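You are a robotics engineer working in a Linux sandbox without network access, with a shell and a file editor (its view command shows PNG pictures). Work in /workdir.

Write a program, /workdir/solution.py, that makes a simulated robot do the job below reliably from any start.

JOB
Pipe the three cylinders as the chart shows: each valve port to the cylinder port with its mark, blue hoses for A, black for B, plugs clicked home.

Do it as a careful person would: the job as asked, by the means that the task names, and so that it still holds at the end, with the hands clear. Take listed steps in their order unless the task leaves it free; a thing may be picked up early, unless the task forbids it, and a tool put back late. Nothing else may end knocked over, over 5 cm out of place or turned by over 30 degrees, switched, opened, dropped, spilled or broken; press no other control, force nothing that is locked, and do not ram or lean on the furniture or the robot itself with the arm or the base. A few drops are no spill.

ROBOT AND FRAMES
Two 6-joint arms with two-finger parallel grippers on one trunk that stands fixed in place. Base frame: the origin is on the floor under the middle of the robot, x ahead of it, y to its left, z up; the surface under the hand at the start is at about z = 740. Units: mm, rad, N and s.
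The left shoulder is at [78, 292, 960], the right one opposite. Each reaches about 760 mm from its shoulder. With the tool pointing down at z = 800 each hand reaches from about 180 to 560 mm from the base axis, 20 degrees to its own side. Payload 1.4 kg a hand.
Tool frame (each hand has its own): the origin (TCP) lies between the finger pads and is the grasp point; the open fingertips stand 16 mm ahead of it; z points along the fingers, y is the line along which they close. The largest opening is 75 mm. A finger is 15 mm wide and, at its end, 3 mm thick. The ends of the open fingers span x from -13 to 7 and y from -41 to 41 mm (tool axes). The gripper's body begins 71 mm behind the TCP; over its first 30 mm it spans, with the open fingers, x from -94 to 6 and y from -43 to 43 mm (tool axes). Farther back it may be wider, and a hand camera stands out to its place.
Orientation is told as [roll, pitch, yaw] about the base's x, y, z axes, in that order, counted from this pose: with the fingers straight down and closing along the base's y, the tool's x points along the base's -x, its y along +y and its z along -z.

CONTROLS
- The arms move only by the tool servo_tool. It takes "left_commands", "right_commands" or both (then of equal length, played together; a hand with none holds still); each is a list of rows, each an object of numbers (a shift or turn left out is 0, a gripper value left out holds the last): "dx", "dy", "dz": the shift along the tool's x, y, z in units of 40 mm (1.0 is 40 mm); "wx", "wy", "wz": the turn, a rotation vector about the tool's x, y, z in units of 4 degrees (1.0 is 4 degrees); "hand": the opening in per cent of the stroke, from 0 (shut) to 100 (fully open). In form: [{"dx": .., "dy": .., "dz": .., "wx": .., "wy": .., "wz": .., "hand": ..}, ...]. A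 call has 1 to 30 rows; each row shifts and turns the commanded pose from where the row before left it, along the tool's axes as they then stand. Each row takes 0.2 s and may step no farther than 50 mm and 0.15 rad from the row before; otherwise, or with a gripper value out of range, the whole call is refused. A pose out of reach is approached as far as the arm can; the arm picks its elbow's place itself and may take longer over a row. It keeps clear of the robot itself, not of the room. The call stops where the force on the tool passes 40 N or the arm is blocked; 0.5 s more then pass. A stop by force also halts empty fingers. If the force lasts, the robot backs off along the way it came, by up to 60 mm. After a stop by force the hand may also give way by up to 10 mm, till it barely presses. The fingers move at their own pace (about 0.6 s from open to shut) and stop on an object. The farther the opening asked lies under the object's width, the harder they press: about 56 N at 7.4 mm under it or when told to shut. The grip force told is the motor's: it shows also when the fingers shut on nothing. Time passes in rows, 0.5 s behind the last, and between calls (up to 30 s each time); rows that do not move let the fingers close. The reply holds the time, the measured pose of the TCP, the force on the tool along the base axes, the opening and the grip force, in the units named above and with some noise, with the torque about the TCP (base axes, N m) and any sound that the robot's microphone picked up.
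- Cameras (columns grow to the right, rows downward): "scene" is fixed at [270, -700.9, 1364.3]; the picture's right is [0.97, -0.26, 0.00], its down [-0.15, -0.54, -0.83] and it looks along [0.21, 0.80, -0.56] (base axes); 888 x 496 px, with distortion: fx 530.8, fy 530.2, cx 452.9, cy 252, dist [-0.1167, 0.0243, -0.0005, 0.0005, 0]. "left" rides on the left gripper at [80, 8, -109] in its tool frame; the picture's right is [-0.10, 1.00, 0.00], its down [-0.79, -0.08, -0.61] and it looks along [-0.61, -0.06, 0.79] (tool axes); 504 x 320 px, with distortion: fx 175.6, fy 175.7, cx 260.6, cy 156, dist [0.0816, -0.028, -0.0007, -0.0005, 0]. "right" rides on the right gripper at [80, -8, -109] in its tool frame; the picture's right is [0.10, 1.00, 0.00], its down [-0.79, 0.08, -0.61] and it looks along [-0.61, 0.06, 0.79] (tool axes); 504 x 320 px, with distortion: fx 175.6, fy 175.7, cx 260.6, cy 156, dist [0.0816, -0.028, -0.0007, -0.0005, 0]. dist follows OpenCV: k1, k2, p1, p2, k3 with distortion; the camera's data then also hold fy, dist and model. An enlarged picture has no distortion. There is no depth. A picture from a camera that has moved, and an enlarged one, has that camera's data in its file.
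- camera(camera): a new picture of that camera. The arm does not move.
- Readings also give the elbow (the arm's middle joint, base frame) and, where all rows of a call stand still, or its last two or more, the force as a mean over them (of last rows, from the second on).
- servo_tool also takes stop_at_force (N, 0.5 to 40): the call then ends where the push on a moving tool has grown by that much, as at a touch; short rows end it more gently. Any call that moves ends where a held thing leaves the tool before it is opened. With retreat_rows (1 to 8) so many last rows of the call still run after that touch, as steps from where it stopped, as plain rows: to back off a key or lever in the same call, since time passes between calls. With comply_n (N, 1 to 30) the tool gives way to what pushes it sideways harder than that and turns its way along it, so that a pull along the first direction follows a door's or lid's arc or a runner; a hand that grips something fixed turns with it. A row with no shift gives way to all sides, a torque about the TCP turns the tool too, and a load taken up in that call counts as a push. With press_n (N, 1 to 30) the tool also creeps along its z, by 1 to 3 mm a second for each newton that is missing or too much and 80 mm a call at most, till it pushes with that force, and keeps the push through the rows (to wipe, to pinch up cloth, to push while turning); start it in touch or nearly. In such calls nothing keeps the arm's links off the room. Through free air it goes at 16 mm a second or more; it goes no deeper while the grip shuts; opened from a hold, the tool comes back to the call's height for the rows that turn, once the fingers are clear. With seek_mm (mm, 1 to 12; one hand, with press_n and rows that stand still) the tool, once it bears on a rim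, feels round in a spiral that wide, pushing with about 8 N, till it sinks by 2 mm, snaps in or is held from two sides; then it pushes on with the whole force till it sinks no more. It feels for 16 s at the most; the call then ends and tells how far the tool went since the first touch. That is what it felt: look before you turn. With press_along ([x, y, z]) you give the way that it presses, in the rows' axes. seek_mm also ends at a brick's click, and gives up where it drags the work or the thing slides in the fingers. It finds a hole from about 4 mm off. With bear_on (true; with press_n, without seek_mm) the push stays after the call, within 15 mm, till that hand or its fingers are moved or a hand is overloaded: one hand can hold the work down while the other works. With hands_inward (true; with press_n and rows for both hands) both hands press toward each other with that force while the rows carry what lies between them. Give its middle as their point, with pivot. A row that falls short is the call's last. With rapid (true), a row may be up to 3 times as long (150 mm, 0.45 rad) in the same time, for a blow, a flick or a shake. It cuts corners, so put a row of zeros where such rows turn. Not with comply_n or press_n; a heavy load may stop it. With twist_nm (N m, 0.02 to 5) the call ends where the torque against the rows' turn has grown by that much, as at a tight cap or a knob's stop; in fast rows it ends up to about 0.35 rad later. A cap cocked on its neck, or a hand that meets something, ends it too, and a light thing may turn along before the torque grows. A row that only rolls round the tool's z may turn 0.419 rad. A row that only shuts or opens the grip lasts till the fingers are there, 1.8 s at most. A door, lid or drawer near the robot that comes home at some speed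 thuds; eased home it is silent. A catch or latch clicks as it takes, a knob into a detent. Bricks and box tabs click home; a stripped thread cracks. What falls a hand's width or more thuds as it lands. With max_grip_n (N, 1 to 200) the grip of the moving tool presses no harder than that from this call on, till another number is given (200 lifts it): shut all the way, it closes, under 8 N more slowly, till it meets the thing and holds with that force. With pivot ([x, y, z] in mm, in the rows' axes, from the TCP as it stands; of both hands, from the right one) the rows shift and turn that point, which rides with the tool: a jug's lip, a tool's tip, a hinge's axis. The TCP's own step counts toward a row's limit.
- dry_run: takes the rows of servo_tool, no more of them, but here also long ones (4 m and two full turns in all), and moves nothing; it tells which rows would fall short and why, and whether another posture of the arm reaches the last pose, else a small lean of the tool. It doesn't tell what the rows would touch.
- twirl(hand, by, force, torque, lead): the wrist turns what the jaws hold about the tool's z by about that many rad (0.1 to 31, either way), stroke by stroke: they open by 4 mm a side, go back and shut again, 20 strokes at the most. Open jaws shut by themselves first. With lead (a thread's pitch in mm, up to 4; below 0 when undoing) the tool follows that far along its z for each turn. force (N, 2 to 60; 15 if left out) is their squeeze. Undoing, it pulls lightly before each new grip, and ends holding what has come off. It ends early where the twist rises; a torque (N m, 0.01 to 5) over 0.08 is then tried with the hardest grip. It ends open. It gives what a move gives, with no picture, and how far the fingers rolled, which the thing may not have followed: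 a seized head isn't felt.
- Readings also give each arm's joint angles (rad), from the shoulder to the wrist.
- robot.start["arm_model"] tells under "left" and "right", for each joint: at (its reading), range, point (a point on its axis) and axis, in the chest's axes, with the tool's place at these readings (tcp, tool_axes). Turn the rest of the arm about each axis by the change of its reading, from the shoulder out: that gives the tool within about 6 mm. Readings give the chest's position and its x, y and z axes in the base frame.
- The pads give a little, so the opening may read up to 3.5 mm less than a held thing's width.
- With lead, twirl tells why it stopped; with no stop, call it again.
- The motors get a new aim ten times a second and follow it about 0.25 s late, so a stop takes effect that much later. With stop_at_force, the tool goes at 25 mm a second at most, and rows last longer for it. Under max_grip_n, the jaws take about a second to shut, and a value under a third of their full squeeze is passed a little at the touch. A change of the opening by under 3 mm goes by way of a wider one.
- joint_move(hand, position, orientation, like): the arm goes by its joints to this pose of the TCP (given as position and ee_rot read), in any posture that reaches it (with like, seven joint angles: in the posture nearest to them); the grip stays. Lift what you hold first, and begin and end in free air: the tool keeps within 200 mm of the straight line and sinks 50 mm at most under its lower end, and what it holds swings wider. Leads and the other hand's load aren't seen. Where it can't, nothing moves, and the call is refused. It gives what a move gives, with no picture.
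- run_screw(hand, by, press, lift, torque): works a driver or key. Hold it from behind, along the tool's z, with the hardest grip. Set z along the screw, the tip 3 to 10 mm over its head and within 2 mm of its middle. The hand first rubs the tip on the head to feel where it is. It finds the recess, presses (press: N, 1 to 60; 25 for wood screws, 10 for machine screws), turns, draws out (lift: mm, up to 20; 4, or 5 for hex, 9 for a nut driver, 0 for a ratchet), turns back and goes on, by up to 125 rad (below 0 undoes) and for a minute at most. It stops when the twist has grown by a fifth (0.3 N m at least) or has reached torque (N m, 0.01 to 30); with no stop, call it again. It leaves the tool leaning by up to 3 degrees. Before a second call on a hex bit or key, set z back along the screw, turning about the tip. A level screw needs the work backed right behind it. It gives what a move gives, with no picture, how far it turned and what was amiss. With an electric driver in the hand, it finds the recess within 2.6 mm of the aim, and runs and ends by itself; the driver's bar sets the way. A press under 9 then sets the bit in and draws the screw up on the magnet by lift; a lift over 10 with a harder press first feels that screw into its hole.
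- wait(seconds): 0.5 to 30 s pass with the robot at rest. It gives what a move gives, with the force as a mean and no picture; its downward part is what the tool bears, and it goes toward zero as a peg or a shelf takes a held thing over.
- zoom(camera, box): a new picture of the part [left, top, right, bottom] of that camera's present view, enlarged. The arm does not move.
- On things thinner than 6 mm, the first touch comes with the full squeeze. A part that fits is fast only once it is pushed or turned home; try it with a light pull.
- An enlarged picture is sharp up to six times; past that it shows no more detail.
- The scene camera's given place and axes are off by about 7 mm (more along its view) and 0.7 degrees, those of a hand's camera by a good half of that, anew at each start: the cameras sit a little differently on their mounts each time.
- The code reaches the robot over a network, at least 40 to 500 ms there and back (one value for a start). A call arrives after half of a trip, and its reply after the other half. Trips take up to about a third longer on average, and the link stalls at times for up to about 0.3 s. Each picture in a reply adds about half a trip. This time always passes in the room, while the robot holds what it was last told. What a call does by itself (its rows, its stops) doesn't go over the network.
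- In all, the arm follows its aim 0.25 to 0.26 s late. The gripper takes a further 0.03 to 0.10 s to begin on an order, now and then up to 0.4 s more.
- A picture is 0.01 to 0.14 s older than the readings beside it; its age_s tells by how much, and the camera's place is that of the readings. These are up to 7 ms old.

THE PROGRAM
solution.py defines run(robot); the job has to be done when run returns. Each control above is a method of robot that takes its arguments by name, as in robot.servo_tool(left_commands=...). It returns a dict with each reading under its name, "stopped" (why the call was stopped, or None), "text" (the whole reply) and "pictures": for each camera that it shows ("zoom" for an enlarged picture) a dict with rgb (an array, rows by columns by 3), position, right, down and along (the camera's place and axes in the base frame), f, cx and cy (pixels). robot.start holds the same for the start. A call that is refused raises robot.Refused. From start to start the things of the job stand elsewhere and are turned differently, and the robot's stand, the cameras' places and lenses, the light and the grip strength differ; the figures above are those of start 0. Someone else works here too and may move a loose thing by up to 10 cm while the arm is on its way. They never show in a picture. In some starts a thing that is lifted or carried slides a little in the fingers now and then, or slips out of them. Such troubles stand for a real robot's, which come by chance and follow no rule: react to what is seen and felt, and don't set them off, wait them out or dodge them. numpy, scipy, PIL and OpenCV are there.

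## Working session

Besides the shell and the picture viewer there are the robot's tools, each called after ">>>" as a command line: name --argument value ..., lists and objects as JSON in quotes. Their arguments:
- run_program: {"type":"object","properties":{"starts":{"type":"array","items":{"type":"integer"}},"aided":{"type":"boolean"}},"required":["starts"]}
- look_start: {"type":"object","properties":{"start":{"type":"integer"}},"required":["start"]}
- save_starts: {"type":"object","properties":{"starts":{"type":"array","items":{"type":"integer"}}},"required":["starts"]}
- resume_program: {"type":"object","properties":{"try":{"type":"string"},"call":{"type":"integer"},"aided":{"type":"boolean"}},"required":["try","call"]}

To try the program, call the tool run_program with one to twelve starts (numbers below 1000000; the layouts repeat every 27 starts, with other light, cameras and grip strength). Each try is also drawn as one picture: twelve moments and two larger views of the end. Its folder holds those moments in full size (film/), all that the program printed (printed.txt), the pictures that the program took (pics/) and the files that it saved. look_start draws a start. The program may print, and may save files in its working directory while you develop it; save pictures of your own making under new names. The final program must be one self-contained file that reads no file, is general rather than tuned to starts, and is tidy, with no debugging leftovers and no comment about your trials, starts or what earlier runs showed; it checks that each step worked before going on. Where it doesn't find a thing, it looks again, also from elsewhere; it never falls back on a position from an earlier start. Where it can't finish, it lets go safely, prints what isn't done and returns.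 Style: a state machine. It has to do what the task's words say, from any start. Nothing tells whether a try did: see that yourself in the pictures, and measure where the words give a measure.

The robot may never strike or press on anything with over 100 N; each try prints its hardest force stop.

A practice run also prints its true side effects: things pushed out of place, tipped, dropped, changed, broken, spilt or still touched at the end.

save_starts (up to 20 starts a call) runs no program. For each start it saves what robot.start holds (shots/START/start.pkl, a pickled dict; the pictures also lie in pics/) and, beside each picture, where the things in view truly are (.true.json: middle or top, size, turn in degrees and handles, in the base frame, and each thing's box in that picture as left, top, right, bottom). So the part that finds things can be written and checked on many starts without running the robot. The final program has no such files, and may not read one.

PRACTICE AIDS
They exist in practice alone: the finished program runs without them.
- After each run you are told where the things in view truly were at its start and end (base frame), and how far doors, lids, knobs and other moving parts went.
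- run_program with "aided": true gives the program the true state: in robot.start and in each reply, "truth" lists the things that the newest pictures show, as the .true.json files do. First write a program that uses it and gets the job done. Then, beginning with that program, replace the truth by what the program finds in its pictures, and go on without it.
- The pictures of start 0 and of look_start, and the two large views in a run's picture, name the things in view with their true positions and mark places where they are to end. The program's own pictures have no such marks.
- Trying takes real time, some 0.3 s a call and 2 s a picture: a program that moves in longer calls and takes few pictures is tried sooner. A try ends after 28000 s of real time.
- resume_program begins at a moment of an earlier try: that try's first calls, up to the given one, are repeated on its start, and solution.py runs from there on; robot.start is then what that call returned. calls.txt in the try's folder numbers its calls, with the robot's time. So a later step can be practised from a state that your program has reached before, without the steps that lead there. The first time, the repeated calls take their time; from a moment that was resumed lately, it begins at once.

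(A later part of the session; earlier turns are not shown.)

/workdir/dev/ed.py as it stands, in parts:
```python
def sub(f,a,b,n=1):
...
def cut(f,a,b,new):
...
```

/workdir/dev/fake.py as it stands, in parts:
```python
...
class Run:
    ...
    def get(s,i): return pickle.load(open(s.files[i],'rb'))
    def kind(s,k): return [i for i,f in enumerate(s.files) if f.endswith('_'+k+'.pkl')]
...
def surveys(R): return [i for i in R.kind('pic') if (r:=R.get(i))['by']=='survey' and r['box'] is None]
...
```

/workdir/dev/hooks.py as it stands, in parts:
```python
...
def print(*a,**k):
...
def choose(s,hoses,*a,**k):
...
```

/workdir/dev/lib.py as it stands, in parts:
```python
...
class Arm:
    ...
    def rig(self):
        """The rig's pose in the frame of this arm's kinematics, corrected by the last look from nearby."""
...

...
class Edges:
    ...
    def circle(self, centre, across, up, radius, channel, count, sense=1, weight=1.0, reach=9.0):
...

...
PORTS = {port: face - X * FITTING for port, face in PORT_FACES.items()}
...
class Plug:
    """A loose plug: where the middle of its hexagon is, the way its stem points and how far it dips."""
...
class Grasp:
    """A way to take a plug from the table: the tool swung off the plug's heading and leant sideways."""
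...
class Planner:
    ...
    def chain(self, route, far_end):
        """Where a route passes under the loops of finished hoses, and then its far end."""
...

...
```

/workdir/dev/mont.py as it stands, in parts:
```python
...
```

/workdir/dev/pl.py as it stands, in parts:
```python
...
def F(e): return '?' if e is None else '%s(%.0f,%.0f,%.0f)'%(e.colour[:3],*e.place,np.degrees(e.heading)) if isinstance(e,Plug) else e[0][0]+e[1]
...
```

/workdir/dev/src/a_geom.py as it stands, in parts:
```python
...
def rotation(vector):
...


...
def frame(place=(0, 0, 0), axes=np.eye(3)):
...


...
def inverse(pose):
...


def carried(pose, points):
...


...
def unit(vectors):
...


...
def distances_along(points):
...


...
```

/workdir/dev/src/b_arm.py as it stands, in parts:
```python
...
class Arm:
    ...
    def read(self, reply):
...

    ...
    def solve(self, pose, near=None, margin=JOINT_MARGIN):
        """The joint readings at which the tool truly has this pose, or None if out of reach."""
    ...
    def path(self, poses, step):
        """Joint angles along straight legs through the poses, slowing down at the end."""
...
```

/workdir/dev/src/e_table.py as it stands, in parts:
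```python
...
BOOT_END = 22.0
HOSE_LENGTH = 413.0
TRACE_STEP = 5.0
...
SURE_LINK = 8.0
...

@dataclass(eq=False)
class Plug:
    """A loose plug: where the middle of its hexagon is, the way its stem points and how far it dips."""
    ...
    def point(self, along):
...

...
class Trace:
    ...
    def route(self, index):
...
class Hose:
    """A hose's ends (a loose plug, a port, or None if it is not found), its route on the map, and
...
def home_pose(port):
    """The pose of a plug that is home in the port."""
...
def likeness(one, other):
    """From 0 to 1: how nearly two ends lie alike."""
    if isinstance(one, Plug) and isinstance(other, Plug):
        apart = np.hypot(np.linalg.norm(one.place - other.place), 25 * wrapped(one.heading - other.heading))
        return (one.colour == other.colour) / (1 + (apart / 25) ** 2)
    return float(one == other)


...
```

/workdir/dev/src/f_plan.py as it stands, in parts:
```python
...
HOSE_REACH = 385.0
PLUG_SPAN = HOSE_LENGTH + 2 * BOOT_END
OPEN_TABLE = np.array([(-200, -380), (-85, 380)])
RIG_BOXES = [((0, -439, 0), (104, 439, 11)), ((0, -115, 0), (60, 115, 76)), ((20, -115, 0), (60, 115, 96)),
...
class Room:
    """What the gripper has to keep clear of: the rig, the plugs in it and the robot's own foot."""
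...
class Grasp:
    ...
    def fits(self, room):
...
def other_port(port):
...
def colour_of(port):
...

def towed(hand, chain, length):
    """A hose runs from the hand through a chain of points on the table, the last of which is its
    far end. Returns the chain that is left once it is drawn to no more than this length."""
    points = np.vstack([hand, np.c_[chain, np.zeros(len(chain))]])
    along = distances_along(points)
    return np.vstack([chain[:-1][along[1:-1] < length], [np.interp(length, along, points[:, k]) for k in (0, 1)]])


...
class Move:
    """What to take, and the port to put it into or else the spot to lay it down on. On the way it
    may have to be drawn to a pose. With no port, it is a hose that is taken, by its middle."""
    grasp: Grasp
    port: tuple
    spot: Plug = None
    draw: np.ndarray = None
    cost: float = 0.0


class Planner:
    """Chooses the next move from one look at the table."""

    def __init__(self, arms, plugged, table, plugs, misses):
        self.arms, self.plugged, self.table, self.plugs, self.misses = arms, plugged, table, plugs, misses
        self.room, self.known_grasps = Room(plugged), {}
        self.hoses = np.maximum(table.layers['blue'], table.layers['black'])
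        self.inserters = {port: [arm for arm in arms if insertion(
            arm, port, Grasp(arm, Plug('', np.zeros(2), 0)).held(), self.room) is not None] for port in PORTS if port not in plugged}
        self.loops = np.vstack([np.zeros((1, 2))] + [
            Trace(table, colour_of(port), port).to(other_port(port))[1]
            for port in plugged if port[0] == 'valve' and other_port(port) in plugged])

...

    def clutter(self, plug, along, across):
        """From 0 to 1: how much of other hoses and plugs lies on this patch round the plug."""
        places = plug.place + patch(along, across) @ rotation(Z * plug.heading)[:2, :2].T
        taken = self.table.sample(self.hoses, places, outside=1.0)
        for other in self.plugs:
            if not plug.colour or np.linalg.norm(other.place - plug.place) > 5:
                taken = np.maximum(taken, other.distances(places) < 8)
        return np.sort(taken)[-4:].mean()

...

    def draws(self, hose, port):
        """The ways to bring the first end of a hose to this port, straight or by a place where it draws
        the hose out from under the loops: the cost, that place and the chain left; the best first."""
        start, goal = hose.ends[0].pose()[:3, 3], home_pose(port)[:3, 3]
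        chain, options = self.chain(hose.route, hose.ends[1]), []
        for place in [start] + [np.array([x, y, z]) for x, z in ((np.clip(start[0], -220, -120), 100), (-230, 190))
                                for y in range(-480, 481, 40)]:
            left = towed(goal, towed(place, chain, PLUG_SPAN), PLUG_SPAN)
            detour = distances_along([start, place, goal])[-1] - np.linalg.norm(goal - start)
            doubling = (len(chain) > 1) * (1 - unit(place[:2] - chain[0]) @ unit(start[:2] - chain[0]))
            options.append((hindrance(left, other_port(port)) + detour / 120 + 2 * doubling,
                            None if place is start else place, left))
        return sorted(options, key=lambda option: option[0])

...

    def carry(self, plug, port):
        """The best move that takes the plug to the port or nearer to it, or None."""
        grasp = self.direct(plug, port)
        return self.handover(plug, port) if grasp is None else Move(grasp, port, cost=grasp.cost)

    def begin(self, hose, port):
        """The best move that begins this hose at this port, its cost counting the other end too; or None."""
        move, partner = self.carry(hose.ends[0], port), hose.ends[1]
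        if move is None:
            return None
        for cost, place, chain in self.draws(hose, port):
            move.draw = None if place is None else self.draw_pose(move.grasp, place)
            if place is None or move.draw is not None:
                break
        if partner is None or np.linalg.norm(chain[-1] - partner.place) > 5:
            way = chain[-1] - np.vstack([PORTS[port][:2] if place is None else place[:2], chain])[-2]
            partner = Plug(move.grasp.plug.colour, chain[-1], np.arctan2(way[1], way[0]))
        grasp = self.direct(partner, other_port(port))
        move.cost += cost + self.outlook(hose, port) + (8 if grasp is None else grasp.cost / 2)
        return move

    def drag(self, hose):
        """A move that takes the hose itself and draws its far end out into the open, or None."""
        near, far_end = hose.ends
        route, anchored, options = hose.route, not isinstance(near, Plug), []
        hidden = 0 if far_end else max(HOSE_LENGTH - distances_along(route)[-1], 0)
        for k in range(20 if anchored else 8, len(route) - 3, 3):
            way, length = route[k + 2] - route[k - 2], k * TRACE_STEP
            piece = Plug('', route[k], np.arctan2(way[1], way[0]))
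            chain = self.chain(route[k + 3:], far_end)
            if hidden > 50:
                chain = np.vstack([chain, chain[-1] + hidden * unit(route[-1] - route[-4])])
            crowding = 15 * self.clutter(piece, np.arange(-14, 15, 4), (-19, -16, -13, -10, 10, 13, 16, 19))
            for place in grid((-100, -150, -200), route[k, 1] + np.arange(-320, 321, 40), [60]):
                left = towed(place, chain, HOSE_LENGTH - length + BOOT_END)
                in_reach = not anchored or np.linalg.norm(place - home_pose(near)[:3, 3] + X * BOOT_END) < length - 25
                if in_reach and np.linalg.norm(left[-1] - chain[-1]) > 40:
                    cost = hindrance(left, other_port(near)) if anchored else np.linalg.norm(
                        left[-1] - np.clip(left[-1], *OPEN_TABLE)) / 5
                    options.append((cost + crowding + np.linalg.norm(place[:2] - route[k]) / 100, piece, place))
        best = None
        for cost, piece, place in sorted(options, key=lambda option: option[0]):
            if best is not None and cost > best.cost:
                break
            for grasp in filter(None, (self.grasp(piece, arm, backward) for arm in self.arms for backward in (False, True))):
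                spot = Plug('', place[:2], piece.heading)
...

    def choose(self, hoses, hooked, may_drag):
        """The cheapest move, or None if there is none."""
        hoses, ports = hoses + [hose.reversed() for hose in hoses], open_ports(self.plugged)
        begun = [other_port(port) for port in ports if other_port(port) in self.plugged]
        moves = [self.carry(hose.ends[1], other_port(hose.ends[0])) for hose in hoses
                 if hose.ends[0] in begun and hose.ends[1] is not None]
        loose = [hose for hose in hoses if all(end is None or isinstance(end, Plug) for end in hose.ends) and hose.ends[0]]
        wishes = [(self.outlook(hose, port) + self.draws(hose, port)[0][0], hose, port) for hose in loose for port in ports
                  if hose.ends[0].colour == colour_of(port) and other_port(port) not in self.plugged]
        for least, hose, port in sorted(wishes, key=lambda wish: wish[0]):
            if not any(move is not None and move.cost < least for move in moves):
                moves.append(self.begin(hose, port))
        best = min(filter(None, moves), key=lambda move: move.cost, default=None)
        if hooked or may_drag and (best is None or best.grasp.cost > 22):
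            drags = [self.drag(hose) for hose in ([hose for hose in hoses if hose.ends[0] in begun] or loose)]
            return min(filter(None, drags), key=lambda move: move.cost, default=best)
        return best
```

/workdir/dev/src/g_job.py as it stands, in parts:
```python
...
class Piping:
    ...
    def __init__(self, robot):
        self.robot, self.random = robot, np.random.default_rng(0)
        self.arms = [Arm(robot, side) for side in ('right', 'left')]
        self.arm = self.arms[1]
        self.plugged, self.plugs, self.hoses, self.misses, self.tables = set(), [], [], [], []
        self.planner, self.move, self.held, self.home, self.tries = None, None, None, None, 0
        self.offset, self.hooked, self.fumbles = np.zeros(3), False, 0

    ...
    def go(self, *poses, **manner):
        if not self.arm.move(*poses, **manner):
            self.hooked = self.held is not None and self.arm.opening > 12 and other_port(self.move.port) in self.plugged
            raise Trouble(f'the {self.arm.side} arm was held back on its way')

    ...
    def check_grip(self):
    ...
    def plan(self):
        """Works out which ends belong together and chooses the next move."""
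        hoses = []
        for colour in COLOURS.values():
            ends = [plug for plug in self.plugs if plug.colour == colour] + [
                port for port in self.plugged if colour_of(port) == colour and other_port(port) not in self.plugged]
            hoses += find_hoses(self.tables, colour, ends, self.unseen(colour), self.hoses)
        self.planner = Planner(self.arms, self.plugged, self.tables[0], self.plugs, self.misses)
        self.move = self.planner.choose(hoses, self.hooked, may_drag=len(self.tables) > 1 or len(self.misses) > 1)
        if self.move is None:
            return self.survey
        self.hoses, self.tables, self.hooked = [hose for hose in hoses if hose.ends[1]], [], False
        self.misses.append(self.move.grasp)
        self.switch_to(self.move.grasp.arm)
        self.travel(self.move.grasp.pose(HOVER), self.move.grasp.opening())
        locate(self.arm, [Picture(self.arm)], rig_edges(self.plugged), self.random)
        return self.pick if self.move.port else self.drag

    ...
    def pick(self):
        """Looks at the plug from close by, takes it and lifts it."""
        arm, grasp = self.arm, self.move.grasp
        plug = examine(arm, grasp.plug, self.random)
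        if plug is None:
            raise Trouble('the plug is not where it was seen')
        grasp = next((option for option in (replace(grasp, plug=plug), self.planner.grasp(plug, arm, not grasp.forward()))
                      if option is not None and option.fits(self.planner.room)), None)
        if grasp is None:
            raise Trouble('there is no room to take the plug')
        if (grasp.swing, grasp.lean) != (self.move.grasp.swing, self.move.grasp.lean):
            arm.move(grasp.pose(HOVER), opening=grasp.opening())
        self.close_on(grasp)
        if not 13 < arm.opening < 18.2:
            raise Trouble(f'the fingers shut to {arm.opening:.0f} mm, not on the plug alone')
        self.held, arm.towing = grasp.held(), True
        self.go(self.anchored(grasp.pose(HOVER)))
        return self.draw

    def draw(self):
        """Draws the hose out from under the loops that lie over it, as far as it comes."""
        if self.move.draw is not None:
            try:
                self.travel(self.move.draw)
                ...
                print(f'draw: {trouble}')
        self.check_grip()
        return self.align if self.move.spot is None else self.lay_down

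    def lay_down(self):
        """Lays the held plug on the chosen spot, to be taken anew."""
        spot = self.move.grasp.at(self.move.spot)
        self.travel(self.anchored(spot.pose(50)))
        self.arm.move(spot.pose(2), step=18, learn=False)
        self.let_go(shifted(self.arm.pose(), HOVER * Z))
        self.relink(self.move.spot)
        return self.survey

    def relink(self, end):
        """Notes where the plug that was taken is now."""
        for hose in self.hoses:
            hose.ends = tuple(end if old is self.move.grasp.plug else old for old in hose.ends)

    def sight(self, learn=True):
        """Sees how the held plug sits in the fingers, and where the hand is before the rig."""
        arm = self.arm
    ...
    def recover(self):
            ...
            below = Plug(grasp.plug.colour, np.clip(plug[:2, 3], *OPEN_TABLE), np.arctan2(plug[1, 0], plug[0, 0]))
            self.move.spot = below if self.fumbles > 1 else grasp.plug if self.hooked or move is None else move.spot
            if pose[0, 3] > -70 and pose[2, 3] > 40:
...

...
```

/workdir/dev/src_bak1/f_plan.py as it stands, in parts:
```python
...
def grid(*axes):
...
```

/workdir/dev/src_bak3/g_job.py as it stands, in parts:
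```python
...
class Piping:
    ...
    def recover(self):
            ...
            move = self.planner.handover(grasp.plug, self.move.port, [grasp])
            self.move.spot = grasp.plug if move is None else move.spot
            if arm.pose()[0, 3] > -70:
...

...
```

```bash
cd /workdir/dev; cat hooks.py build.py lim.py one.py st.py pl.py ed.py; cat fm.py; ls ../runs
```

```text
# ======== development hooks
import os as _os, pickle as _pk, sys as _sys, time as _time
np.set_printoptions(precision=1, suppress=True, linewidth=170)
_J=[None];_N=[0];_T0=_time.time();_CALLS=[0];_MOV=[];_TRUTH=[None]
_print=print
def print(*a,**k):
    with open('dev.txt','a') as f: _print(*a,file=f)
def note(kind,**kw):
    _os.makedirs('rec',exist_ok=True);_pk.dump(dict(kind=kind,call=_CALLS[0],**kw),open('rec/%04d_%s.pkl'%(_N[0],kind),'wb'));_N[0]+=1
class Spy:
    def __init__(s,r):
        s.r=r;s.start=r.start;s.Refused=r.Refused;s.last=None;note('start',start=r.start)
    def __getattr__(s,name):
        def f(**kw):
            s.last=getattr(s.r,name)(**kw);_CALLS[0]+=1
            if s.last.get('stopped') or 'out of reach' in s.last['text']: print('   !',_CALLS[0],name,str(s.last.get('stopped'))[:75],[l[:170] for l in s.last['text'].split('\n') if 'out of reach' in l])
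            ex=[k for k in s.last if not k.startswith(('left','right','chest','stop','text','time','pictures','truth','taken')) and 'times' not in k]
            if ex: print('   extra',_CALLS[0],{k:s.last[k] for k in ex})
            return s.last
        return f
def _who():
    f=_sys._getframe(2)
    while f.f_code.co_name in('close_up','examine','sight','_ex','<listcomp>'): f=f.f_back
    return f.f_code.co_name
_pi=Picture.__init__
def _init(s,arm,box=None):
    _pi(s,arm,box);r=arm.robot.last;d=dict(list(r['pictures'].values())[0]);d['rgb']=cv2.imencode('.png',d['rgb'])[1]
    s.no=_N[0];s.truth=r.get('truth')
    note('pic',side=arm.side,box=box,data=d,opening=arm.opening,angles=arm.angles,corr=arm.correction,values=arm.calibration.values,cov=arm.calibration.covariance,by=_who(),truth=s.truth,plugged=set(_J[0].plugged),held=_J[0].held,port=_J[0].move and _J[0].move.port,colour=_J[0].move and _J[0].move.grasp.plug.colour,other={a.side:(a.calibration.values,) for a in _J[0].arms})
Picture.__init__=_init
_fit=Edges.fit;_Q=[]
def _f(s,*a,**k):
    r=_fit(s,*a,**k);_Q.append((r[2],round(float(r[3]),2)));return r
Edges.fit=_f
_loc=locate
def locate(arm,pictures,*a,**k):
    _Q.clear();arm.correction=np.eye(4);pred=arm.calibration.predict(arm,pictures[0].joints)[0];ok=_loc(arm,pictures,*a,**k);r=arm.camera(pictures[0].joints) if ok else None
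    tw=None if r is None else twist_between(pred,r)*[1,1,1,57.3,57.3,57.3]
    note('loc',nos=[p.no for p in pictures],camera=r,values=arm.calibration.values,corr=arm.correction)
    print('   loc',pictures[0].no,_who(),arm.side,max(_Q,key=lambda q:q[0]*q[1]),tw);return ok
_play=Arm.play
def _p(s,aims,opening=None):
    q0=s.joints;r=_play(s,aims,opening);_MOV.append(dict(side=s.side,q0=q0,aims=np.array(aims),q=s.joints,ok=r,known=s.aim_known,call=_CALLS[0],by=_sys._getframe(1).f_code.co_name,lag=s.lag,droop=s.droop));return r
Arm.play=_p

def _fmt(e): return '%s(%.0f,%.0f,%.0f|%.2f)'%(e.colour[:3],*e.place,np.degrees(e.heading),e.score) if isinstance(e,Plug) else e[0][0]+e[1]
def _wrap(n):
    f=getattr(Piping,n)
    def g(s):
        c=_CALLS[0];t=_time.time()
        if n in('pick','align','recover','drag','enter'): print(n,'call',c,'pic',_N[0])
        r=f(s)
        if n=='count': print('   count',len(s.plugs),'unseen',s.unseen('blue'),s.unseen('black'))
        if n=='release': print('HOME',_fmt(s.move.port),'tries',s.tries,'n',len(s.plugged))
        if n in('pick','drag'): print('   gap',s.arm.opening)
        return r
    g.__name__=n;setattr(Piping,n,g)
for _n in 'calibrate survey count drag draw plan pick lay_down align enter back_out press release confirm inspect recover'.split(): _wrap(_n)
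_ch=Planner.choose
def choose(s,hoses,*a,**k):
    t=_time.time();m=_ch(s,hoses,*a,**k);F=lambda e:'?' if e is None else _fmt(e)
    note('plan',hoses=[(h.ends,h.route,h.margin) for h in hoses] and [([(e.colour,e.place,e.heading,e.score,e.height,e.dip) if isinstance(e,Plug) else e for e in h.ends],h.route,h.margin) for h in hoses],loops=s.loops,args=(a,k))
    if m is None: print('PLAN none',len(_J[0].tables),'pic',_N[0])
    else: print('PLAN %.0fs'%(_time.time()-t),m.grasp.arm.side,_fmt(m.grasp.plug),'sw %.0f ln %.0f gc %.1f'%(np.degrees(m.grasp.swing),np.degrees(m.grasp.lean),m.grasp.cost),'->',_fmt(m.port) if m.port else 'DRAG',m.spot and _fmt(m.spot),'c %.0f'%m.cost,'' if m.draw is None else 'draw %s'%m.draw[:3,3].round(),'pic',_N[0])
    print('   links',*['%s-%s:%.0f'%(*map(F,h.ends),h.margin) for h in hoses]);return m
Planner.choose=choose
_push=Arm.push
def _pu(s,pose,d,forces,**k):
    r=_push(s,pose,d,forces,**k);J=_J[0]
    if J.held is not None and d[0]: print('   push',forces[-1],carried(inverse(J.home)@s.pose()@J.held,X*STEM_TIP)-X*HEX_END,s.robot.last[s.side+'_force'],s.opening)
    return r
Arm.push=_pu
_steer=Piping.steer
def _st(s,goal,point,*a,**k):
    c=_CALLS[0];r=_steer(s,goal,point,*a,**k);print('   steer',_CALLS[0]-c,carried(s.arm.pose(),point)-carried(goal,point));return r
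Piping.steer=_st
_fp=fit_plug
def fit_plug(picture,camera,colour,expected,doubt,random):
    r=_fp(picture,camera,colour,expected,doubt,random);w=_who();note('fit',no=picture.no,camera=camera,colour=colour,expected=expected,pose=r[0],score=r[1],by=w)
    print('   fit',w,picture.no,'%.2f'%r[1],twist_between(np.eye(4),inverse(expected)@r[0])*[1,1,1,57.3,57.3,57.3],_EX[0] if w in('count','pick') else '');return r
_exa=examine;_EX=['']
def _ex(arm,plug,random):
    _EX[0]=_fmt(plug);return _exa(arm,plug,random)
examine=_ex
_si=Piping.sight
def sight(s,**k):
    r=_si(s,**k);print('   tip',s.tip(),r);return r
Piping.sight=sight
def run(robot):
    J=_J[0]=Piping(Spy(robot))
    try: J.run()
    except BaseException:
        import traceback;print(traceback.format_exc());_print(traceback.format_exc()[-600:])
    _pk.dump(_MOV,open('moves.pkl','wb'));print('END calls',_CALLS[0],'real %.0f'%(_time.time()-_T0));_print(len(J.plugged),'plugged')
import sys,glob
src=''.join(open(f).read() for f in sorted(glob.glob('/workdir/dev/src/*.py')))
open('/workdir/dev/lib.py','w').write(src)
if len(sys.argv)>1:
    extra=''.join(open('/workdir/dev/'+f+'.py').read() for f in sys.argv[1:] if f!='final')
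    open('/workdir/solution.py','w').write(src+extra)
MAX_TROUBLES=10

_cf=Piping.confirm
def confirm(s):
    _cf(s);return None
Piping.confirm=confirm
MAX_TROUBLES=2
import sys,glob,re,collections
# one line per start: sequence of outcomes
for d in sorted(glob.glob('/workdir/runs/%s*'%sys.argv[1])):
    out=[]
    for l in open(d+'/dev.txt'):
        if l.startswith('HOME'): w=l.split();out.append(w[1]+('' if w[3]=='0' else '('+w[3]+')'))
        elif l.startswith('PLAN none'): out.append('-')
        elif l.startswith('PLAN') and ' None c' not in l: out.append('H')
        elif re.match(r'\w+: ',l) and not l.startswith('Not'): out.append('['+l.strip().replace('the ','')[:44]+']')
        elif 'Traceback' in l: out.append('CRASH')
        elif l.startswith('END'): out.append(l.strip()[4:])
    s=[];
    for o in out:
        if s and s[-1][0]==o: s[-1][1]+=1
        else: s.append([o,1])
    t=' '.join(o+('x%d'%n if n>1 else '') for o,n in s);t=re.sub(r'(.{12,}?)\1{1,}',r'{\1}*',t)
    print(d.split('/')[-1],t)
from fake import *
import time
# pl.py run:picno[:h] ... offline planning on a recorded survey
ims=[];rnd=np.random.default_rng(0)
def F(e): return '?' if e is None else '%s(%.0f,%.0f,%.0f)'%(e.colour[:3],*e.place,np.degrees(e.heading)) if isinstance(e,Plug) else e[0][0]+e[1]
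for arg in sys.argv[1:]:
    n,k,*opt=arg.split(':');R=Run(n);first=[s for s in surveys(R) if s<=int(k)][-1]
    for i in R.kind('pic'):
        if i<first and (r:=R.get(i))['box'] is None: R.arms[r['side']].calibration.values=r['values']
    M=survey_at(R,first);P=[];plugged=M.plugged;un=lambda c:sum(colour_of(p)==c for p in PORTS if p not in plugged)-sum(p.colour==c for p in P)
    for p in sorted(M.plugs('blue',rnd)+M.plugs('black',rnd),key=lambda p:-p.score):
        if p.score>.715 and un(p.colour)>0 and stands_apart(p,P): P.append(p)
    t=time.time();H=[]
    for c in COLOURS.values(): H+=find_hoses([M],c,[p for p in P if p.colour==c]+[p for p in plugged if colour_of(p)==c and other_port(p) not in plugged],un(c),[])
    t1=time.time();PL=Planner(list(R.arms.values()),plugged,M,P,[]);m=PL.choose(H,'h' in opt,True)
    print(arg,'%.1fs %.1fs'%(t1-t,time.time()-t1),*['%s-%s:%.0f'%(*map(F,h.ends),h.margin) for h in H if not all(isinstance(e,Plug) for e in h.ends)])
    im=mapimg(M,P,1.0,rgbmap(M))
    for q in PL.loops: cv2.circle(im,M.f(q),1,(255,255,255),-1)
    for h in H:
        for q in h.route: cv2.circle(im,M.f(q),1,(0,255,255),-1)
    if m:
        print('  ->',m.grasp.arm.side,F(m.grasp.plug),m.port and F(m.port),m.spot and F(m.spot),m.draw is not None and m.draw[:3,3].round(),'c %.0f'%m.cost)
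        pts=[m.grasp.plug.place]+([m.draw[:2,3]] if m.draw is not None else [])+[m.spot.place if m.spot else PORTS[m.port][:2]]
        for a,b in zip(pts,pts[1:]): cv2.arrowedLine(im,M.f(a),M.f(b),(0,0,255),1,tipLength=.05)
    ims.append(label(im[:305,60:-60],arg))
mont(ims,'/workdir/v/a.png',1)
def sub(f,a,b,n=1):
    s=open('/workdir/dev/src/'+f).read();assert a in s,(f,a);open('/workdir/dev/src/'+f,'w').write(s.replace(a,b,n))
def cut(f,a,b,new):
    s=open('/workdir/dev/src/'+f).read();i=s.index(a);j=s.index(b,i) if b else len(s);open('/workdir/dev/src/'+f,'w').write(s[:i]+new+s[j:])
import sys,glob,cv2
from mont import mont
# fm.py run:index[:x0,y0,x1,y1] ...   film frames
ims=[]
for a in sys.argv[1:]:
    p=a.split(':');f=sorted(glob.glob('/workdir/runs/%s/film/*'%p[0]))[int(p[1])];im=cv2.imread(f);print(f.split('/')[-1],im.shape)
    if len(p)>2: x0,y0,x1,y1=map(int,p[2].split(','));im=im[y0:y1,x0:x1]
    ims.append(cv2.resize(im,(660,int(660*im.shape[0]/im.shape[1]))))
mont(ims,'/workdir/v/a.png',2)
002_start1
004_start0
005_start0
006_start0
007_start0
008_start0
009_start0
010_start0
011_start0
012_start0
013_start0
014_start0
015_start4
016_start1
016_start13
016_start2
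016_start22
017_start0
017_start1
018_start0
018_start1
018_start4
019_start0
020_start0
020_start1
020_start2
020_start4
021_start1
022_start3
023_start0
023_start1
023_start2
023_start4
023_start5
023_start9
```

```bash
cd /workdir/dev; python3 st.py 023 | cut -c1-700; cat fake.py; grep -il "slip\|slid\|left the tool" ../runs/*/calls.txt ../runs/*/dev.txt | head; grep -h "   !" ../runs/02*/dev.txt | sed 's/[0-9]\+/N/g' | cut -c1-110 | sort | uniq -c | sort -rn | head
```

```text
023_start0 c3B [pick: plug is not where it was seen] v3B v3A [back_out: plug does not go into cylinder 3A]x2 c3A c1B(1) - v1B v1A c1A v2B [back_out: plug does not go into valve 2A]x3 v2A c2A{ -x5 [survey: no plug can be taken]}* calls 1318 real 3488
023_start1 [back_out: plug does not go into valve 3B] c3A v3A v1B{ -x5 [survey: no plug can be taken]}* calls 699 real 2175
023_start2 c1B v1B c3A v3A(4) v3B(3) c3B v1A c1A v2A [pick: there is no room to take plug] v2B c2B [pick: plug slipped from fingers] -x5 [survey: no plug can be taken] [pick: plug is not where it was seen]x2{ -x5 [survey: no plug can be taken]}* [pick: plug is not where it was seen] -x5 [survey: no plug can be taken] calls 938 real 2325
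023_start4 c3A v3A c3B [pick: fingers shut to 2 mm, not on plug alon] - v3B [pick: fingers shut to 0 mm, not on plug alon] H v1B - [pick: plug is not where it was seen] H [pick: plug is not where it was seen] [align: right arm was stopped on its way] [lay_down: right arm was stopped on its way]x5 calls 408 real 1146
023_start5 c1B - v1B c1A v1A v3B(3) c3B c3A v3A v2A v2B [align: left arm was stopped on its way]x2 [lay_down: left arm was stopped on its way]x8 [finish: left arm was stopped on its way] calls 542 real 1455
023_start9 v1B [pick: there is no room to take plug] c1B c1A(4) v1A(4) v3B [align: right arm was stopped on its way] [lay_down: right arm was stopped on its way]x8 calls 390 real 960
import sys,pickle;sys.path.insert(0,'/workdir/dev')
from lib import *
np.set_printoptions(precision=2,suppress=True,linewidth=170)
class Fake:
    class Refused(Exception): pass
    def __init__(s,start): s.start=start;s.next=None
    def camera(s,camera): return s.next or s.start
    def zoom(s,camera,box): return s.next
def start(n): return pickle.load(open(f'/workdir/shots/{n}/start.pkl','rb'))
def draw(pic,edges,seen,s=2,flip=True):
    im=cv2.resize(pic.rgb[:,:,::-1].astype(np.uint8),None,fx=s,fy=s,interpolation=cv2.INTER_CUBIC)
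    rows,px,n,sc=edges.in_view(pic,seen)
    for (a,b),k in zip(px,rows[:,12]): cv2.circle(im,(int((a+.5)*s),int((b+.5)*s)),1,[(0,0,255),(0,255,0),(255,255,0),(255,0,255)][int(k)],-1)
    return cv2.rotate(im,cv2.ROTATE_180) if flip else im
import glob,os
class Run:
    def __init__(s,name):
        s.dir=sorted(glob.glob(f'/workdir/runs/{name}'))[0];s.files=sorted(glob.glob(s.dir+'/rec/*.pkl'))
        s.rb=Fake(s.get(0)['start']);s.arms={h:Arm(s.rb,h) for h in('left','right')}
    def get(s,i): return pickle.load(open(s.files[i],'rb'))
    def kind(s,k): return [i for i,f in enumerate(s.files) if f.endswith('_'+k+'.pkl')]
    def pic(s,i,values=True):
        r=s.get(i);a=s.arms[r['side']];d=dict(r['data']);d['rgb']=cv2.imdecode(d['rgb'],1)
        a.opening,a.angles=r['opening'],r['angles']
        if values and len(r['values'])==22: a.calibration.values,a.calibration.covariance=r['values'],r['cov']
        a.correction=r.get('corr',np.eye(4))
        s.rb.next=dict(pictures={a.side:d,'zoom':d});p=Picture(a,r['box']);p.arm=a;p.no=i;p.truth=r['truth'];p.by=r['by'];a.joints=p.joints;return p
from mont import mont
def mapimg(M,plugs=(),s=1.3,rgb=None):
    L=M.layers;im=np.dstack([L['blue']+L['steel']*.6+L['table']*.25,L['brass']+L['steel']*.6+L['table']*.25,L['black']+L['brass']+L['steel']*.6+L['table']*.25]) if rgb is None else rgb
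    im=np.ascontiguousarray(cv2.resize((np.clip(im,0,1)*255).astype(np.uint8)[::-1,::-1],None,fx=s,fy=s));H,W=M.known.shape
    M.f=f=lambda p:(int((W-.5-(p[1]-M.low[1]))*s),int((H-.5-(p[0]-M.low[0]))*s))
    for p in plugs: cv2.arrowedLine(im,f(p.point(-22)),f(p.point(27)),(0,255,0),1);cv2.putText(im,'%.2f'%p.score,f(p.place+[-22,0]),0,.45,(255,255,255) if p.colour=='black' else (255,255,0),1)
    return im
def up(p): return cv2.rotate(p.rgb[:,:,::-1].astype(np.uint8),cv2.ROTATE_180)
def label(im,t): im=np.ascontiguousarray(im);cv2.putText(im,str(t),(3,14),0,.5,(0,255,255),1);return im
def survey_at(R,first):
    ids=[i for i in R.kind('pic') if i>=first][:7];ps=[R.pic(i) for i in ids];a=ps[0].arm
    l=R.get([i for i in R.kind('loc') if i>first][0]);a.calibration.values,a.correction=l['values'],l['corr']
    views=[(p,a.camera(p.joints)) for p in ps[::-1]];M=TableMap(views,(-330,-560),(20,560));M.views=views;M.plugged=R.get(first)['plugged'];M.truth=ps[0].truth;return M
def surveys(R): return [i for i in R.kind('pic') if (r:=R.get(i))['by']=='survey' and r['box'] is None]
def rgbmap(M):
    H,W=M.known.shape;xs,ys=np.meshgrid(np.arange(H)+M.low[0],np.arange(W)+M.low[1],indexing='ij');pts=np.dstack([xs,ys,np.full(xs.shape,8.)]);col=np.zeros(pts.shape,np.float32)
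    for p,cam in M.views[::-1]:
        px=p.pixels(carried(inverse(cam),pts)).astype(np.float32);sh=p.shows(px,1);col[sh]=cv2.remap(p.rgb,px,None,cv2.INTER_LINEAR)[sh]
    return (col[...,::-1]/255)**.8
../runs/023_start2/dev.txt
     49    ! N servo_tool stopped in row N (right hand): the arm was blocked; the commanded pose is  []
     19    ! N servo_tool stopped in row N (left hand): the arm was blocked; the commanded pose is n []
     12    ! N servo_tool stopped in row N (right hand): the arm was blocked (hand on something outs []
      5    ! N servo_tool None ["right hand out of reach, approached as far as the arm can: row N (row N: the arm woul
      1    ! N servo_tool stopped in row N (right hand): the held thing left the tool; the commanded  []
      1    ! N servo_tool stopped in row N (right hand): the force on the tool passed its limit at N []
      1    ! N servo_tool stopped in row N (left hand): the arm was blocked (hand on something outsi []
```

```bash
cd /workdir/dev; python3 fm.py 023_start9:0 023_start9:4 023_start0:7 023_start0:11
```

```text
00_0s.png (400, 640, 3)
04_128s.png (400, 640, 3)
07_921s.png (400, 640, 3)
11_1910s.png (400, 640, 3)
```

View /workdir/v/a.png

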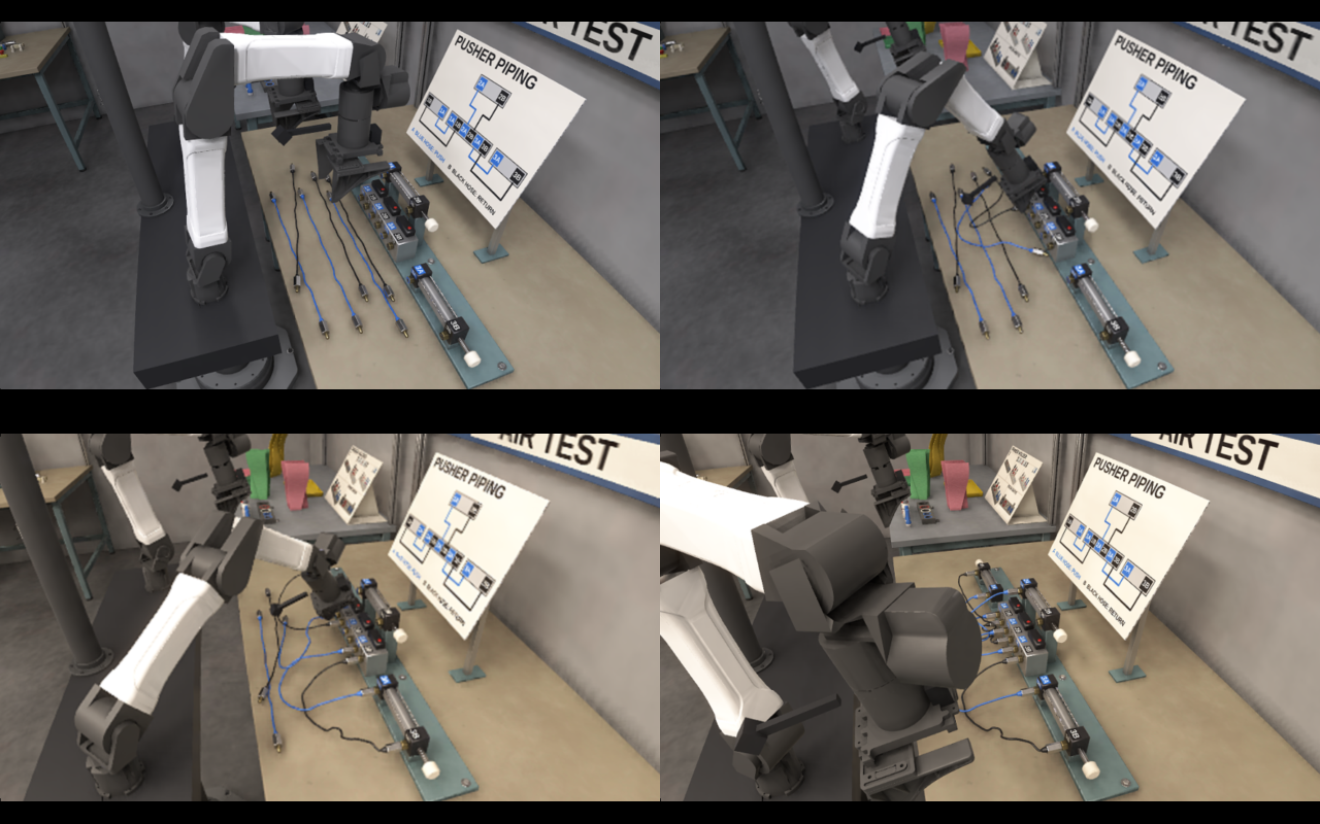

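```bash
cd /workdir/dev; python3 build.py; cat > t33.py <<'E'
from fake import *
R=Run('023_start9')
for i in R.kind('pic')[:80]:
    r=R.get(i)
    if r['box'] is None: R.arms[r['side']].calibration.values=r['values']
a=R.arms['left'];print(np.degrees(a.chain.low),np.degrees(a.chain.high));print(a.rig()[:3,3],R.arms['right'].rig()[:3,3])
held=Grasp(a,Plug('',np.zeros(2),0)).held();rig=a.rig()
for z in (450,540):
  for x in (330,400):
    print('z',z,'base x',x)
    for pitch in (20,45,70,90):
        row=''
        for y in range(-300,701,50):
            n=''
            for h in (0,-35,35,-70):
                p=inverse(rig)@frame((x,y,740+z),rotation(Z*np.radians(h))@rotation(-Y*np.radians(pitch)))@inverse(held)
                n+='#' if a.solve(p) is not None else '.'
            row+=n+' '
        print('%2d'%pitch,row)
print('   '+''.join('%-5d'%y for y in range(-300,701,50)))
E
python3 t33.py; grep -B12 -A3 "left the tool" ../runs/023_start2/dev.txt | cut -c1-200
```

```text
[-148.  -88.    2.  -88.    2. -118.] [173. 118. 175.  88. 178. 118.]
[ 474.1  -144.34  744.45] [ 450.04 -149.33  742.81]
z 450 base x 330
20 .... .... .... .... .... .... .#.# .#.# .#.# ##.. ##.. ##.. #... #.#. #.#. #.#. ..#. ..#. ..#. .... .... 
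45 .... ...# .#.# .#.# .#.# ##.# ##.# ##.# ##.# ##.# ##.. ###. ###. ###. #.#. #.#. #.#. #.#. #.#. #.#. ..#. 
70 .#.# .#.# ##.# ##.# ##.# ##.# ##.# ##.# ##.# ##.# ##.. ##.. ###. #.#. #.#. #.#. #.#. #.#. #.#. #.#. #.#. 
90 .#.# .#.# .#.# .#.# .#.# .#.# .#.# .#.. .#.. .#.. .... .... .... .... .... ..#. ..#. ..#. ..#. ..#. ..#. 
z 450 base x 400
20 .... .... .... .... .... .... .... .#.. ##.. ##.. ##.. ##.. ###. #.#. #.#. #.#. #.#. ..#. .... .... .... 
45 .... .... .#.# .#.# .#.# ##.# ##.# ##.# ##.# ##.# #### ###. ###. ###. ###. #.#. #.#. #.#. #.#. #.#. ..#. 
70 .#.# .#.# ##.# ##.# ##.# ##.# ##.# ##.# ##.# ##.# ##.. ###. ###. ###. #.#. #.#. #.#. #.#. #.#. #.#. #.#. 
90 .#.# .#.# ##.# .#.# .#.# .#.# .#.. .#.. .#.. ##.. ##.. #... #... #... #.#. #.#. ..#. ..#. ..#. ..#. ..#. 
z 540 base x 330
20 .... .... .... .... .... .... .... .... .... .... .... .... .... .... .... .... .... .... .... .... .... 
45 .... .... .... .... .#.# .#.# .#.# ##.# ##.# ##.# ##.. ##.. ###. #.#. #.#. #.#. #.#. #.#. ..#. ..#. ..#. 
70 ...# .#.# .#.# ##.# ##.# ##.# ##.# ##.# ##.# ##.# ##.. ##.. #... #.#. #.#. #.#. #.#. #.#. #.#. #.#. #.#. 
90 .#.# .#.# .#.# .#.# .#.# .#.# .#.# .#.# ##.# ##.. ##.. ##.. ###. #.#. #.#. #.#. #.#. ..#. ..#. ..#. ..#. 
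z 540 base x 400
20 .... .... .... .... .... .... .... .... .... .... .... .... .... .... .... .... .... .... .... .... .... 
45 .... .... .... .... .... .#.# .#.# ##.# ##.# ##.# ##.. ###. ###. ###. #.#. #.#. #.#. #.#. ..#. ..#. .... 
70 .... ...# .#.# ##.# ##.# ##.# ##.# ##.# ##.# ##.# ##.. ###. ###. ###. #.#. #.#. #.#. #.#. #.#. #.#. #.#. 
90 ...# .#.# .#.# ##.# ##.# ##.# ##.# ##.# ##.# ##.. ##.. ##.. ###. #.#. #.#. #.#. #.#. #.#. #.#. #.#. #.#. 
   -300 -250 -200 -150 -100 -50  0    50   100  150  200  250  300  350  400  450  500  550  600  650  700  
   extra 566 {'heard': 'snap'}
   push 24 [22.4 -2.1  2.5] [-29.9, -2.8, -1.7] 15.7
   push 2 [17.5 -0.5 -1. ] [-8.6, -0.7, 2.2] 15.7
HOME c2B tries 0 n 11
   loc 382 survey right (295, 0.91) [-0.5 -0.2 -0.4 -0.1 -0.   0. ]
   count 1 unseen 0 0
PLAN 1s right blu(-213,157,50|0.97) sw 24 ln 12 gc 13.2 -> c2A None c 13
   links blu(-213,157,50|0.97)-v2A:40
pick call 580 pic 390
   loc 390 pick right (57, 0.77) [ 0.4 -0.7  0.6 -0.2 -0.1 -0.1]
   fit pick 392 0.72 [-3.6  0.7  0.5 -0.2 -0.2 -0.9] blu(-213,157,50|0.97)
   steer 3 [-0.3 -0.9 -0.4]
   ! 589 servo_tool stopped in row 9 (right hand): the held thing left the tool; the commanded  []
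   extra 589 {'heard': 'thud'}
pick: the plug slipped from the fingers
recover call 589 pic 394
```

```bash
cd /workdir/dev; cp -r src src_bak4; cat > t34.py <<'E'
from ed import *
f='f_plan.py'
cut(f,'def towed(hand','@dataclass\nclass Move','''def hoisted(grasp, point, pitch):
    """A pose of the tool that holds the plug high up, pitched so that its hose hangs over the point; or None."""
    way = unit(point[:2] - carried(inverse(grasp.arm.rig()), grasp.arm.chain.points[0])[:2])
    for swing, less in np.radians([(0, 0), (0, 15), (20, 0), (-20, 0), (20, 15), (-20, 15), (0, -15)]):
        axes = rotation(Z * (np.arctan2(way[1], way[0]) + swing)) @ rotation(-Y * (pitch - less))
        pose = frame(point + HOSE_STANDOUT * axes[:, 0] * [1, 1, 0], axes) @ inverse(grasp.held())
        if grasp.arm.solve(pose) is not None:
            return pose
    return None


def hoisting(grasp, spot, port):
    """The tool's poses that hang a hose free, take it over the spot, set its far plug down there and
    lay it towards the port; None if one of them is out of reach."""
    start = np.clip(grasp.plug.place, (-190, -480), (-90, 480))
    halfway = (spot.place + PORTS[port][:2] - [60, 0]) / 2
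    stops = ((start, HANGING, 75), (spot.place, HANGING, 75), (spot.place, HANGING - 90, 70), (halfway, 330, 40))
    poses = [hoisted(grasp, np.r_[place, height], np.radians(pitch)) for place, height, pitch in stops]
    return None if any(pose is None for pose in poses) else poses


''')
sub(f,'PLUG_SPAN = HOSE_LENGTH + 2 * BOOT_END\n','HANGING = 550.0\nHOSE_STANDOUT = 90.0\n')
cut(f,'    """What to take, and the port','class Planner','''    """What to take, and the port to put it into or else the spot to lay it down on. The first plug
    of a hose has a landing for the other one. With no port, it is the hose itself that is taken."""
    grasp: Grasp
    port: tuple
    spot: Plug = None
    landing: Plug = None
    cost: float = 0.0


''')
cut(f,'        self.loops = np.vstack','    def clutter','\n')
sub(f,'self.room, self.known_grasps = Room(plugged), {}','self.room, self.known_grasps, self.known_landings = Room(plugged), {}, {}')
sub(f,'def clutter(self, plug, along, across):','def clutter(self, plug, along, across, worst=4):')
sub(f,'np.sort(taken)[-4:]','np.sort(taken)[-worst:]')
cut(f,'    def draws(self','    def carry(self','''    def landings(self, port):
        """Spots for the far plug of a hose that begins at this port, each with its cost; the best first.
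        They lie towards its other port, so that the hose need not cross itself."""
        if port not in self.known_landings:
            bend, options = PORTS[port][:2] - [100, 0], []
            side = np.sign(PORTS[other_port(port)][1] - PORTS[port][1])
            for x, span in grid((-105, -130, -155, -180), (270, 300, 330, 360)):
                spot = Plug(colour_of(port), np.array([x, bend[1] + side * span]), np.arctan2(side * span, x - bend[0]))
                takers = [arm for arm in self.inserters[other_port(port)]
                          if all(Grasp(arm, replace(spot, heading=spot.heading + turn)).fits(self.room) for turn in (-0.2, 0.2))]
                alike = sum(likeness(spot, plug) for plug in self.plugs)
                crowding = self.clutter(spot, np.arange(-40, 51, 5), np.arange(-35, 36, 5), worst=70)
                options.append((12 * crowding + 8 * (not takers) + 5 * alike + abs(span - 335) / 30 + abs(x + 125) / 25, spot))
            self.known_landings[port] = sorted(options, key=lambda option: option[0])
        return self.known_landings[port]

    def outlook(self, hose, port):
        """What it costs, beyond the move itself, to begin this hose at this port. Hoses near the rig go
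        first, as plugs in the ports would hide them."""
        nearest = max(end.place[0] for end in hose.ends if end is not None)
        hidden = sum(other not in hose.ends and other.place[0] > -85 and abs(other.place[1] - PORTS[end][1]) < 90
                     for other in self.plugs for end in (port, other_port(port)))
        return self.landings(port)[0][0] + np.interp(nearest, (-280, -90, -25), (22, 16, 0)) + 2 * hidden

''')
cut(f,'    def begin(self','    def choose(self','''    def begin(self, hose, port):
        """The best move that begins this hose at this port, or None."""
        move = self.carry(hose.ends[0], port)
        if move is None:
            return None
        move.cost += self.outlook(hose, port)
        if move.spot is not None:
            return move
        for cost, spot in self.landings(port):
            if hoisting(move.grasp, spot, port) is not None:
                return replace(move, landing=spot, cost=move.cost + cost - self.landings(port)[0][0])
        return None

    def drag(self, hose):
        """A move that takes the hose itself and draws its far end out into the open, or None."""
        (near, far), route, options = hose.ends, hose.route, []
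        anchor = None if isinstance(near, Plug) else carried(home_pose(near), -X * BOOT_END)
        hidden = max(HOSE_LENGTH - distances_along(route)[-1], 0) * unit(route[-1] - route[-4])
        end = route[-1] + hidden if far is None else far.place
        for k in range(8 if anchor is None else 20, len(route) - 3, 3):
            way, length = route[k + 2] - route[k - 2], k * TRACE_STEP
            piece = Plug('', route[k], np.arctan2(way[1], way[0]))
            crowding = 15 * self.clutter(piece, np.arange(-14, 15, 4), (-19, -16, -13, -10, 10, 13, 16, 19))
            for place in grid((-90, -140, -190), route[k, 1] + np.arange(-320, 321, 40)):
                drawn = place + unit(end - place) * min(np.linalg.norm(end - place), HOSE_LENGTH - length + BOOT_END)
                in_reach = anchor is None or np.linalg.norm([*place, 60] - anchor) < length - 25
                if in_reach and np.linalg.norm(drawn - end) > 50:
                    astray = np.linalg.norm(drawn - np.clip(drawn, *OPEN_TABLE)) / 5
                    options.append((astray + crowding + np.linalg.norm(place - route[k]) / 100, piece, place))
        best = None
        for cost, piece, place in sorted(options, key=lambda option: option[0]):
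            if best is not None and cost > best.cost:
                break
            for grasp in filter(None, (self.grasp(piece, arm, backward) for arm in self.arms for backward in (False, True))):
                spot = Plug('', place, piece.heading)
                if (best is None or cost + grasp.cost < best.cost) and replace(grasp, plug=spot).fits(self.room):
                    best = Move(grasp, None, spot, cost=cost + grasp.cost)
        return best

''')
sub(f,'def choose(self, hoses, hooked, may_drag):','def choose(self, hoses, may_drag):')
sub(f,'(self.outlook(hose, port) + self.draws(hose, port)[0][0], hose, port)','(self.outlook(hose, port), hose, port)')
sub(f,'if hooked or may_drag and (best','if may_drag and (best')
f='g_job.py'
sub(f,'self.offset, self.hooked, self.fumbles = np.zeros(3), False, 0','self.offset, self.fumbles = np.zeros(3), 0')
sub(f,"            self.hooked = self.held is not None and self.arm.opening > 12 and other_port(self.move.port) in self.plugged\n","")
sub(f,'choose(hoses, self.hooked, may_drag','choose(hoses, may_drag')
sub(f,'self.hoses, self.tables, self.hooked = [hose for hose in hoses if hose.ends[1]], [], False','self.hoses, self.tables = [hose for hose in hoses if hose.ends[1]], []')
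sub(f,'grasp.plug if self.hooked or move is None','grasp.plug if move is None')
cut(f,'        return self.draw\n','    def lay_down','''        self.check_grip()
        return self.lay_down if self.move.spot else self.hoist if self.move.landing else self.align

    def hoist(self):
        """Lifts the plug until its hose hangs free of all that lay over it, then lays the hose back on top."""
        arm, landing = self.arm, self.move.landing
        up, over, down, halfway = hoisting(self.move.grasp, landing, self.move.port)
        self.hoses = [hose for hose in self.hoses if self.move.grasp.plug not in hose.ends]
        self.go(up, learn=False)
        arm.towing = False
        self.go(over, step=20, learn=False)
        self.robot.wait(seconds=2)
        self.go(down, halfway, step=16, learn=False)
        self.check_grip()
        self.hoses.append(Hose((self.move.grasp.plug, landing), None, SURE_LINK))
        arm.towing = True
        return self.align

''')
sub('e_table.py','(1 + (apart / 25) ** 2)','(1 + (apart / 40) ** 2)')
E
python3 t34.py; sed -i "s/'' if m.draw is None else 'draw %s'%m.draw\[:3,3\].round()/'' if m.landing is None else 'land '+_fmt(m.landing)/; s/,loops=s.loops//; s/count drag draw plan/count drag hoist plan/" hooks.py
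python3 - <<'E'
s=open('/workdir/dev/pl.py').read()
s=s.replace("m=PL.choose(H,'h' in opt,True)","m=PL.choose(H,True)").replace("    for q in PL.loops: cv2.circle(im,M.f(q),1,(255,255,255),-1)\n","").replace("m.draw is not None and m.draw[:3,3].round()","m.landing and F(m.landing)").replace("+([m.draw[:2,3]] if m.draw is not None else [])","+([m.landing.place] if m.landing is not None else [])")
open('/workdir/dev/pl.py','w').write(s)
s=open('/workdir/dev/st.py').read()
s=s.replace("elif l.startswith('PLAN') and ' None c' not in l: out.append('H')","elif l.startswith('PLAN') and ' None c' not in l: out.append('D' if 'DRAG' in l else 'H')")
open('/workdir/dev/st.py','w').write(s)
E
python3 build.py; grep -h "^PLAN [0-9]" -n ../runs/023_start9/dev.txt | cut -c1-100 | head -0; python3 - <<'E'
import sys;sys.path.insert(0,'/workdir/dev')
from fake import *
for n in ('023_start9','023_start0','023_start5'):
    R=Run(n);print(n,[(s,len(R.get(s)['plugged'])) for s in surveys(R)][:14])
E
```

```text
023_start9 [(33, 0), (62, 1), (76, 1), (103, 2), (170, 3), (235, 4), (260, 5)]
023_start0 [(33, 0), (60, 1), (84, 1), (121, 2), (148, 3), (230, 3), (306, 3), (339, 4), (376, 5), (392, 5), (417, 6), (440, 7), (463, 8), (486, 9)]
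023_start5 [(33, 0), (60, 1), (88, 1), (111, 2), (136, 3), (163, 4), (220, 5), (251, 6), (276, 7), (301, 8), (326, 9), (351, 10), (363, 10)]
```

```bash
cd /workdir/dev; python3 pl.py 023_start9:33 023_start9:235 023_start0:417 023_start5:276
```

```text
023_start9:33 3.9s 4.5s bla(-47,268,90)-?:0
  -> right blu(-57,-280,-89) v3A None blu(-130,-387,-93) c 9
023_start9:235 2.9s 2.6s
  -> right bla(-101,-168,-92) v3B None bla(-130,-425,-93) c 13
023_start0:417 3.3s 15.0s
  -> left blu(-203,212,88) v1A None blu(-130,425,93) c 20
023_start5:276 2.3s 0.3s blu(-196,83,88)-c3A:13
  -> right blu(-196,83,88) v3A None None c 3
```

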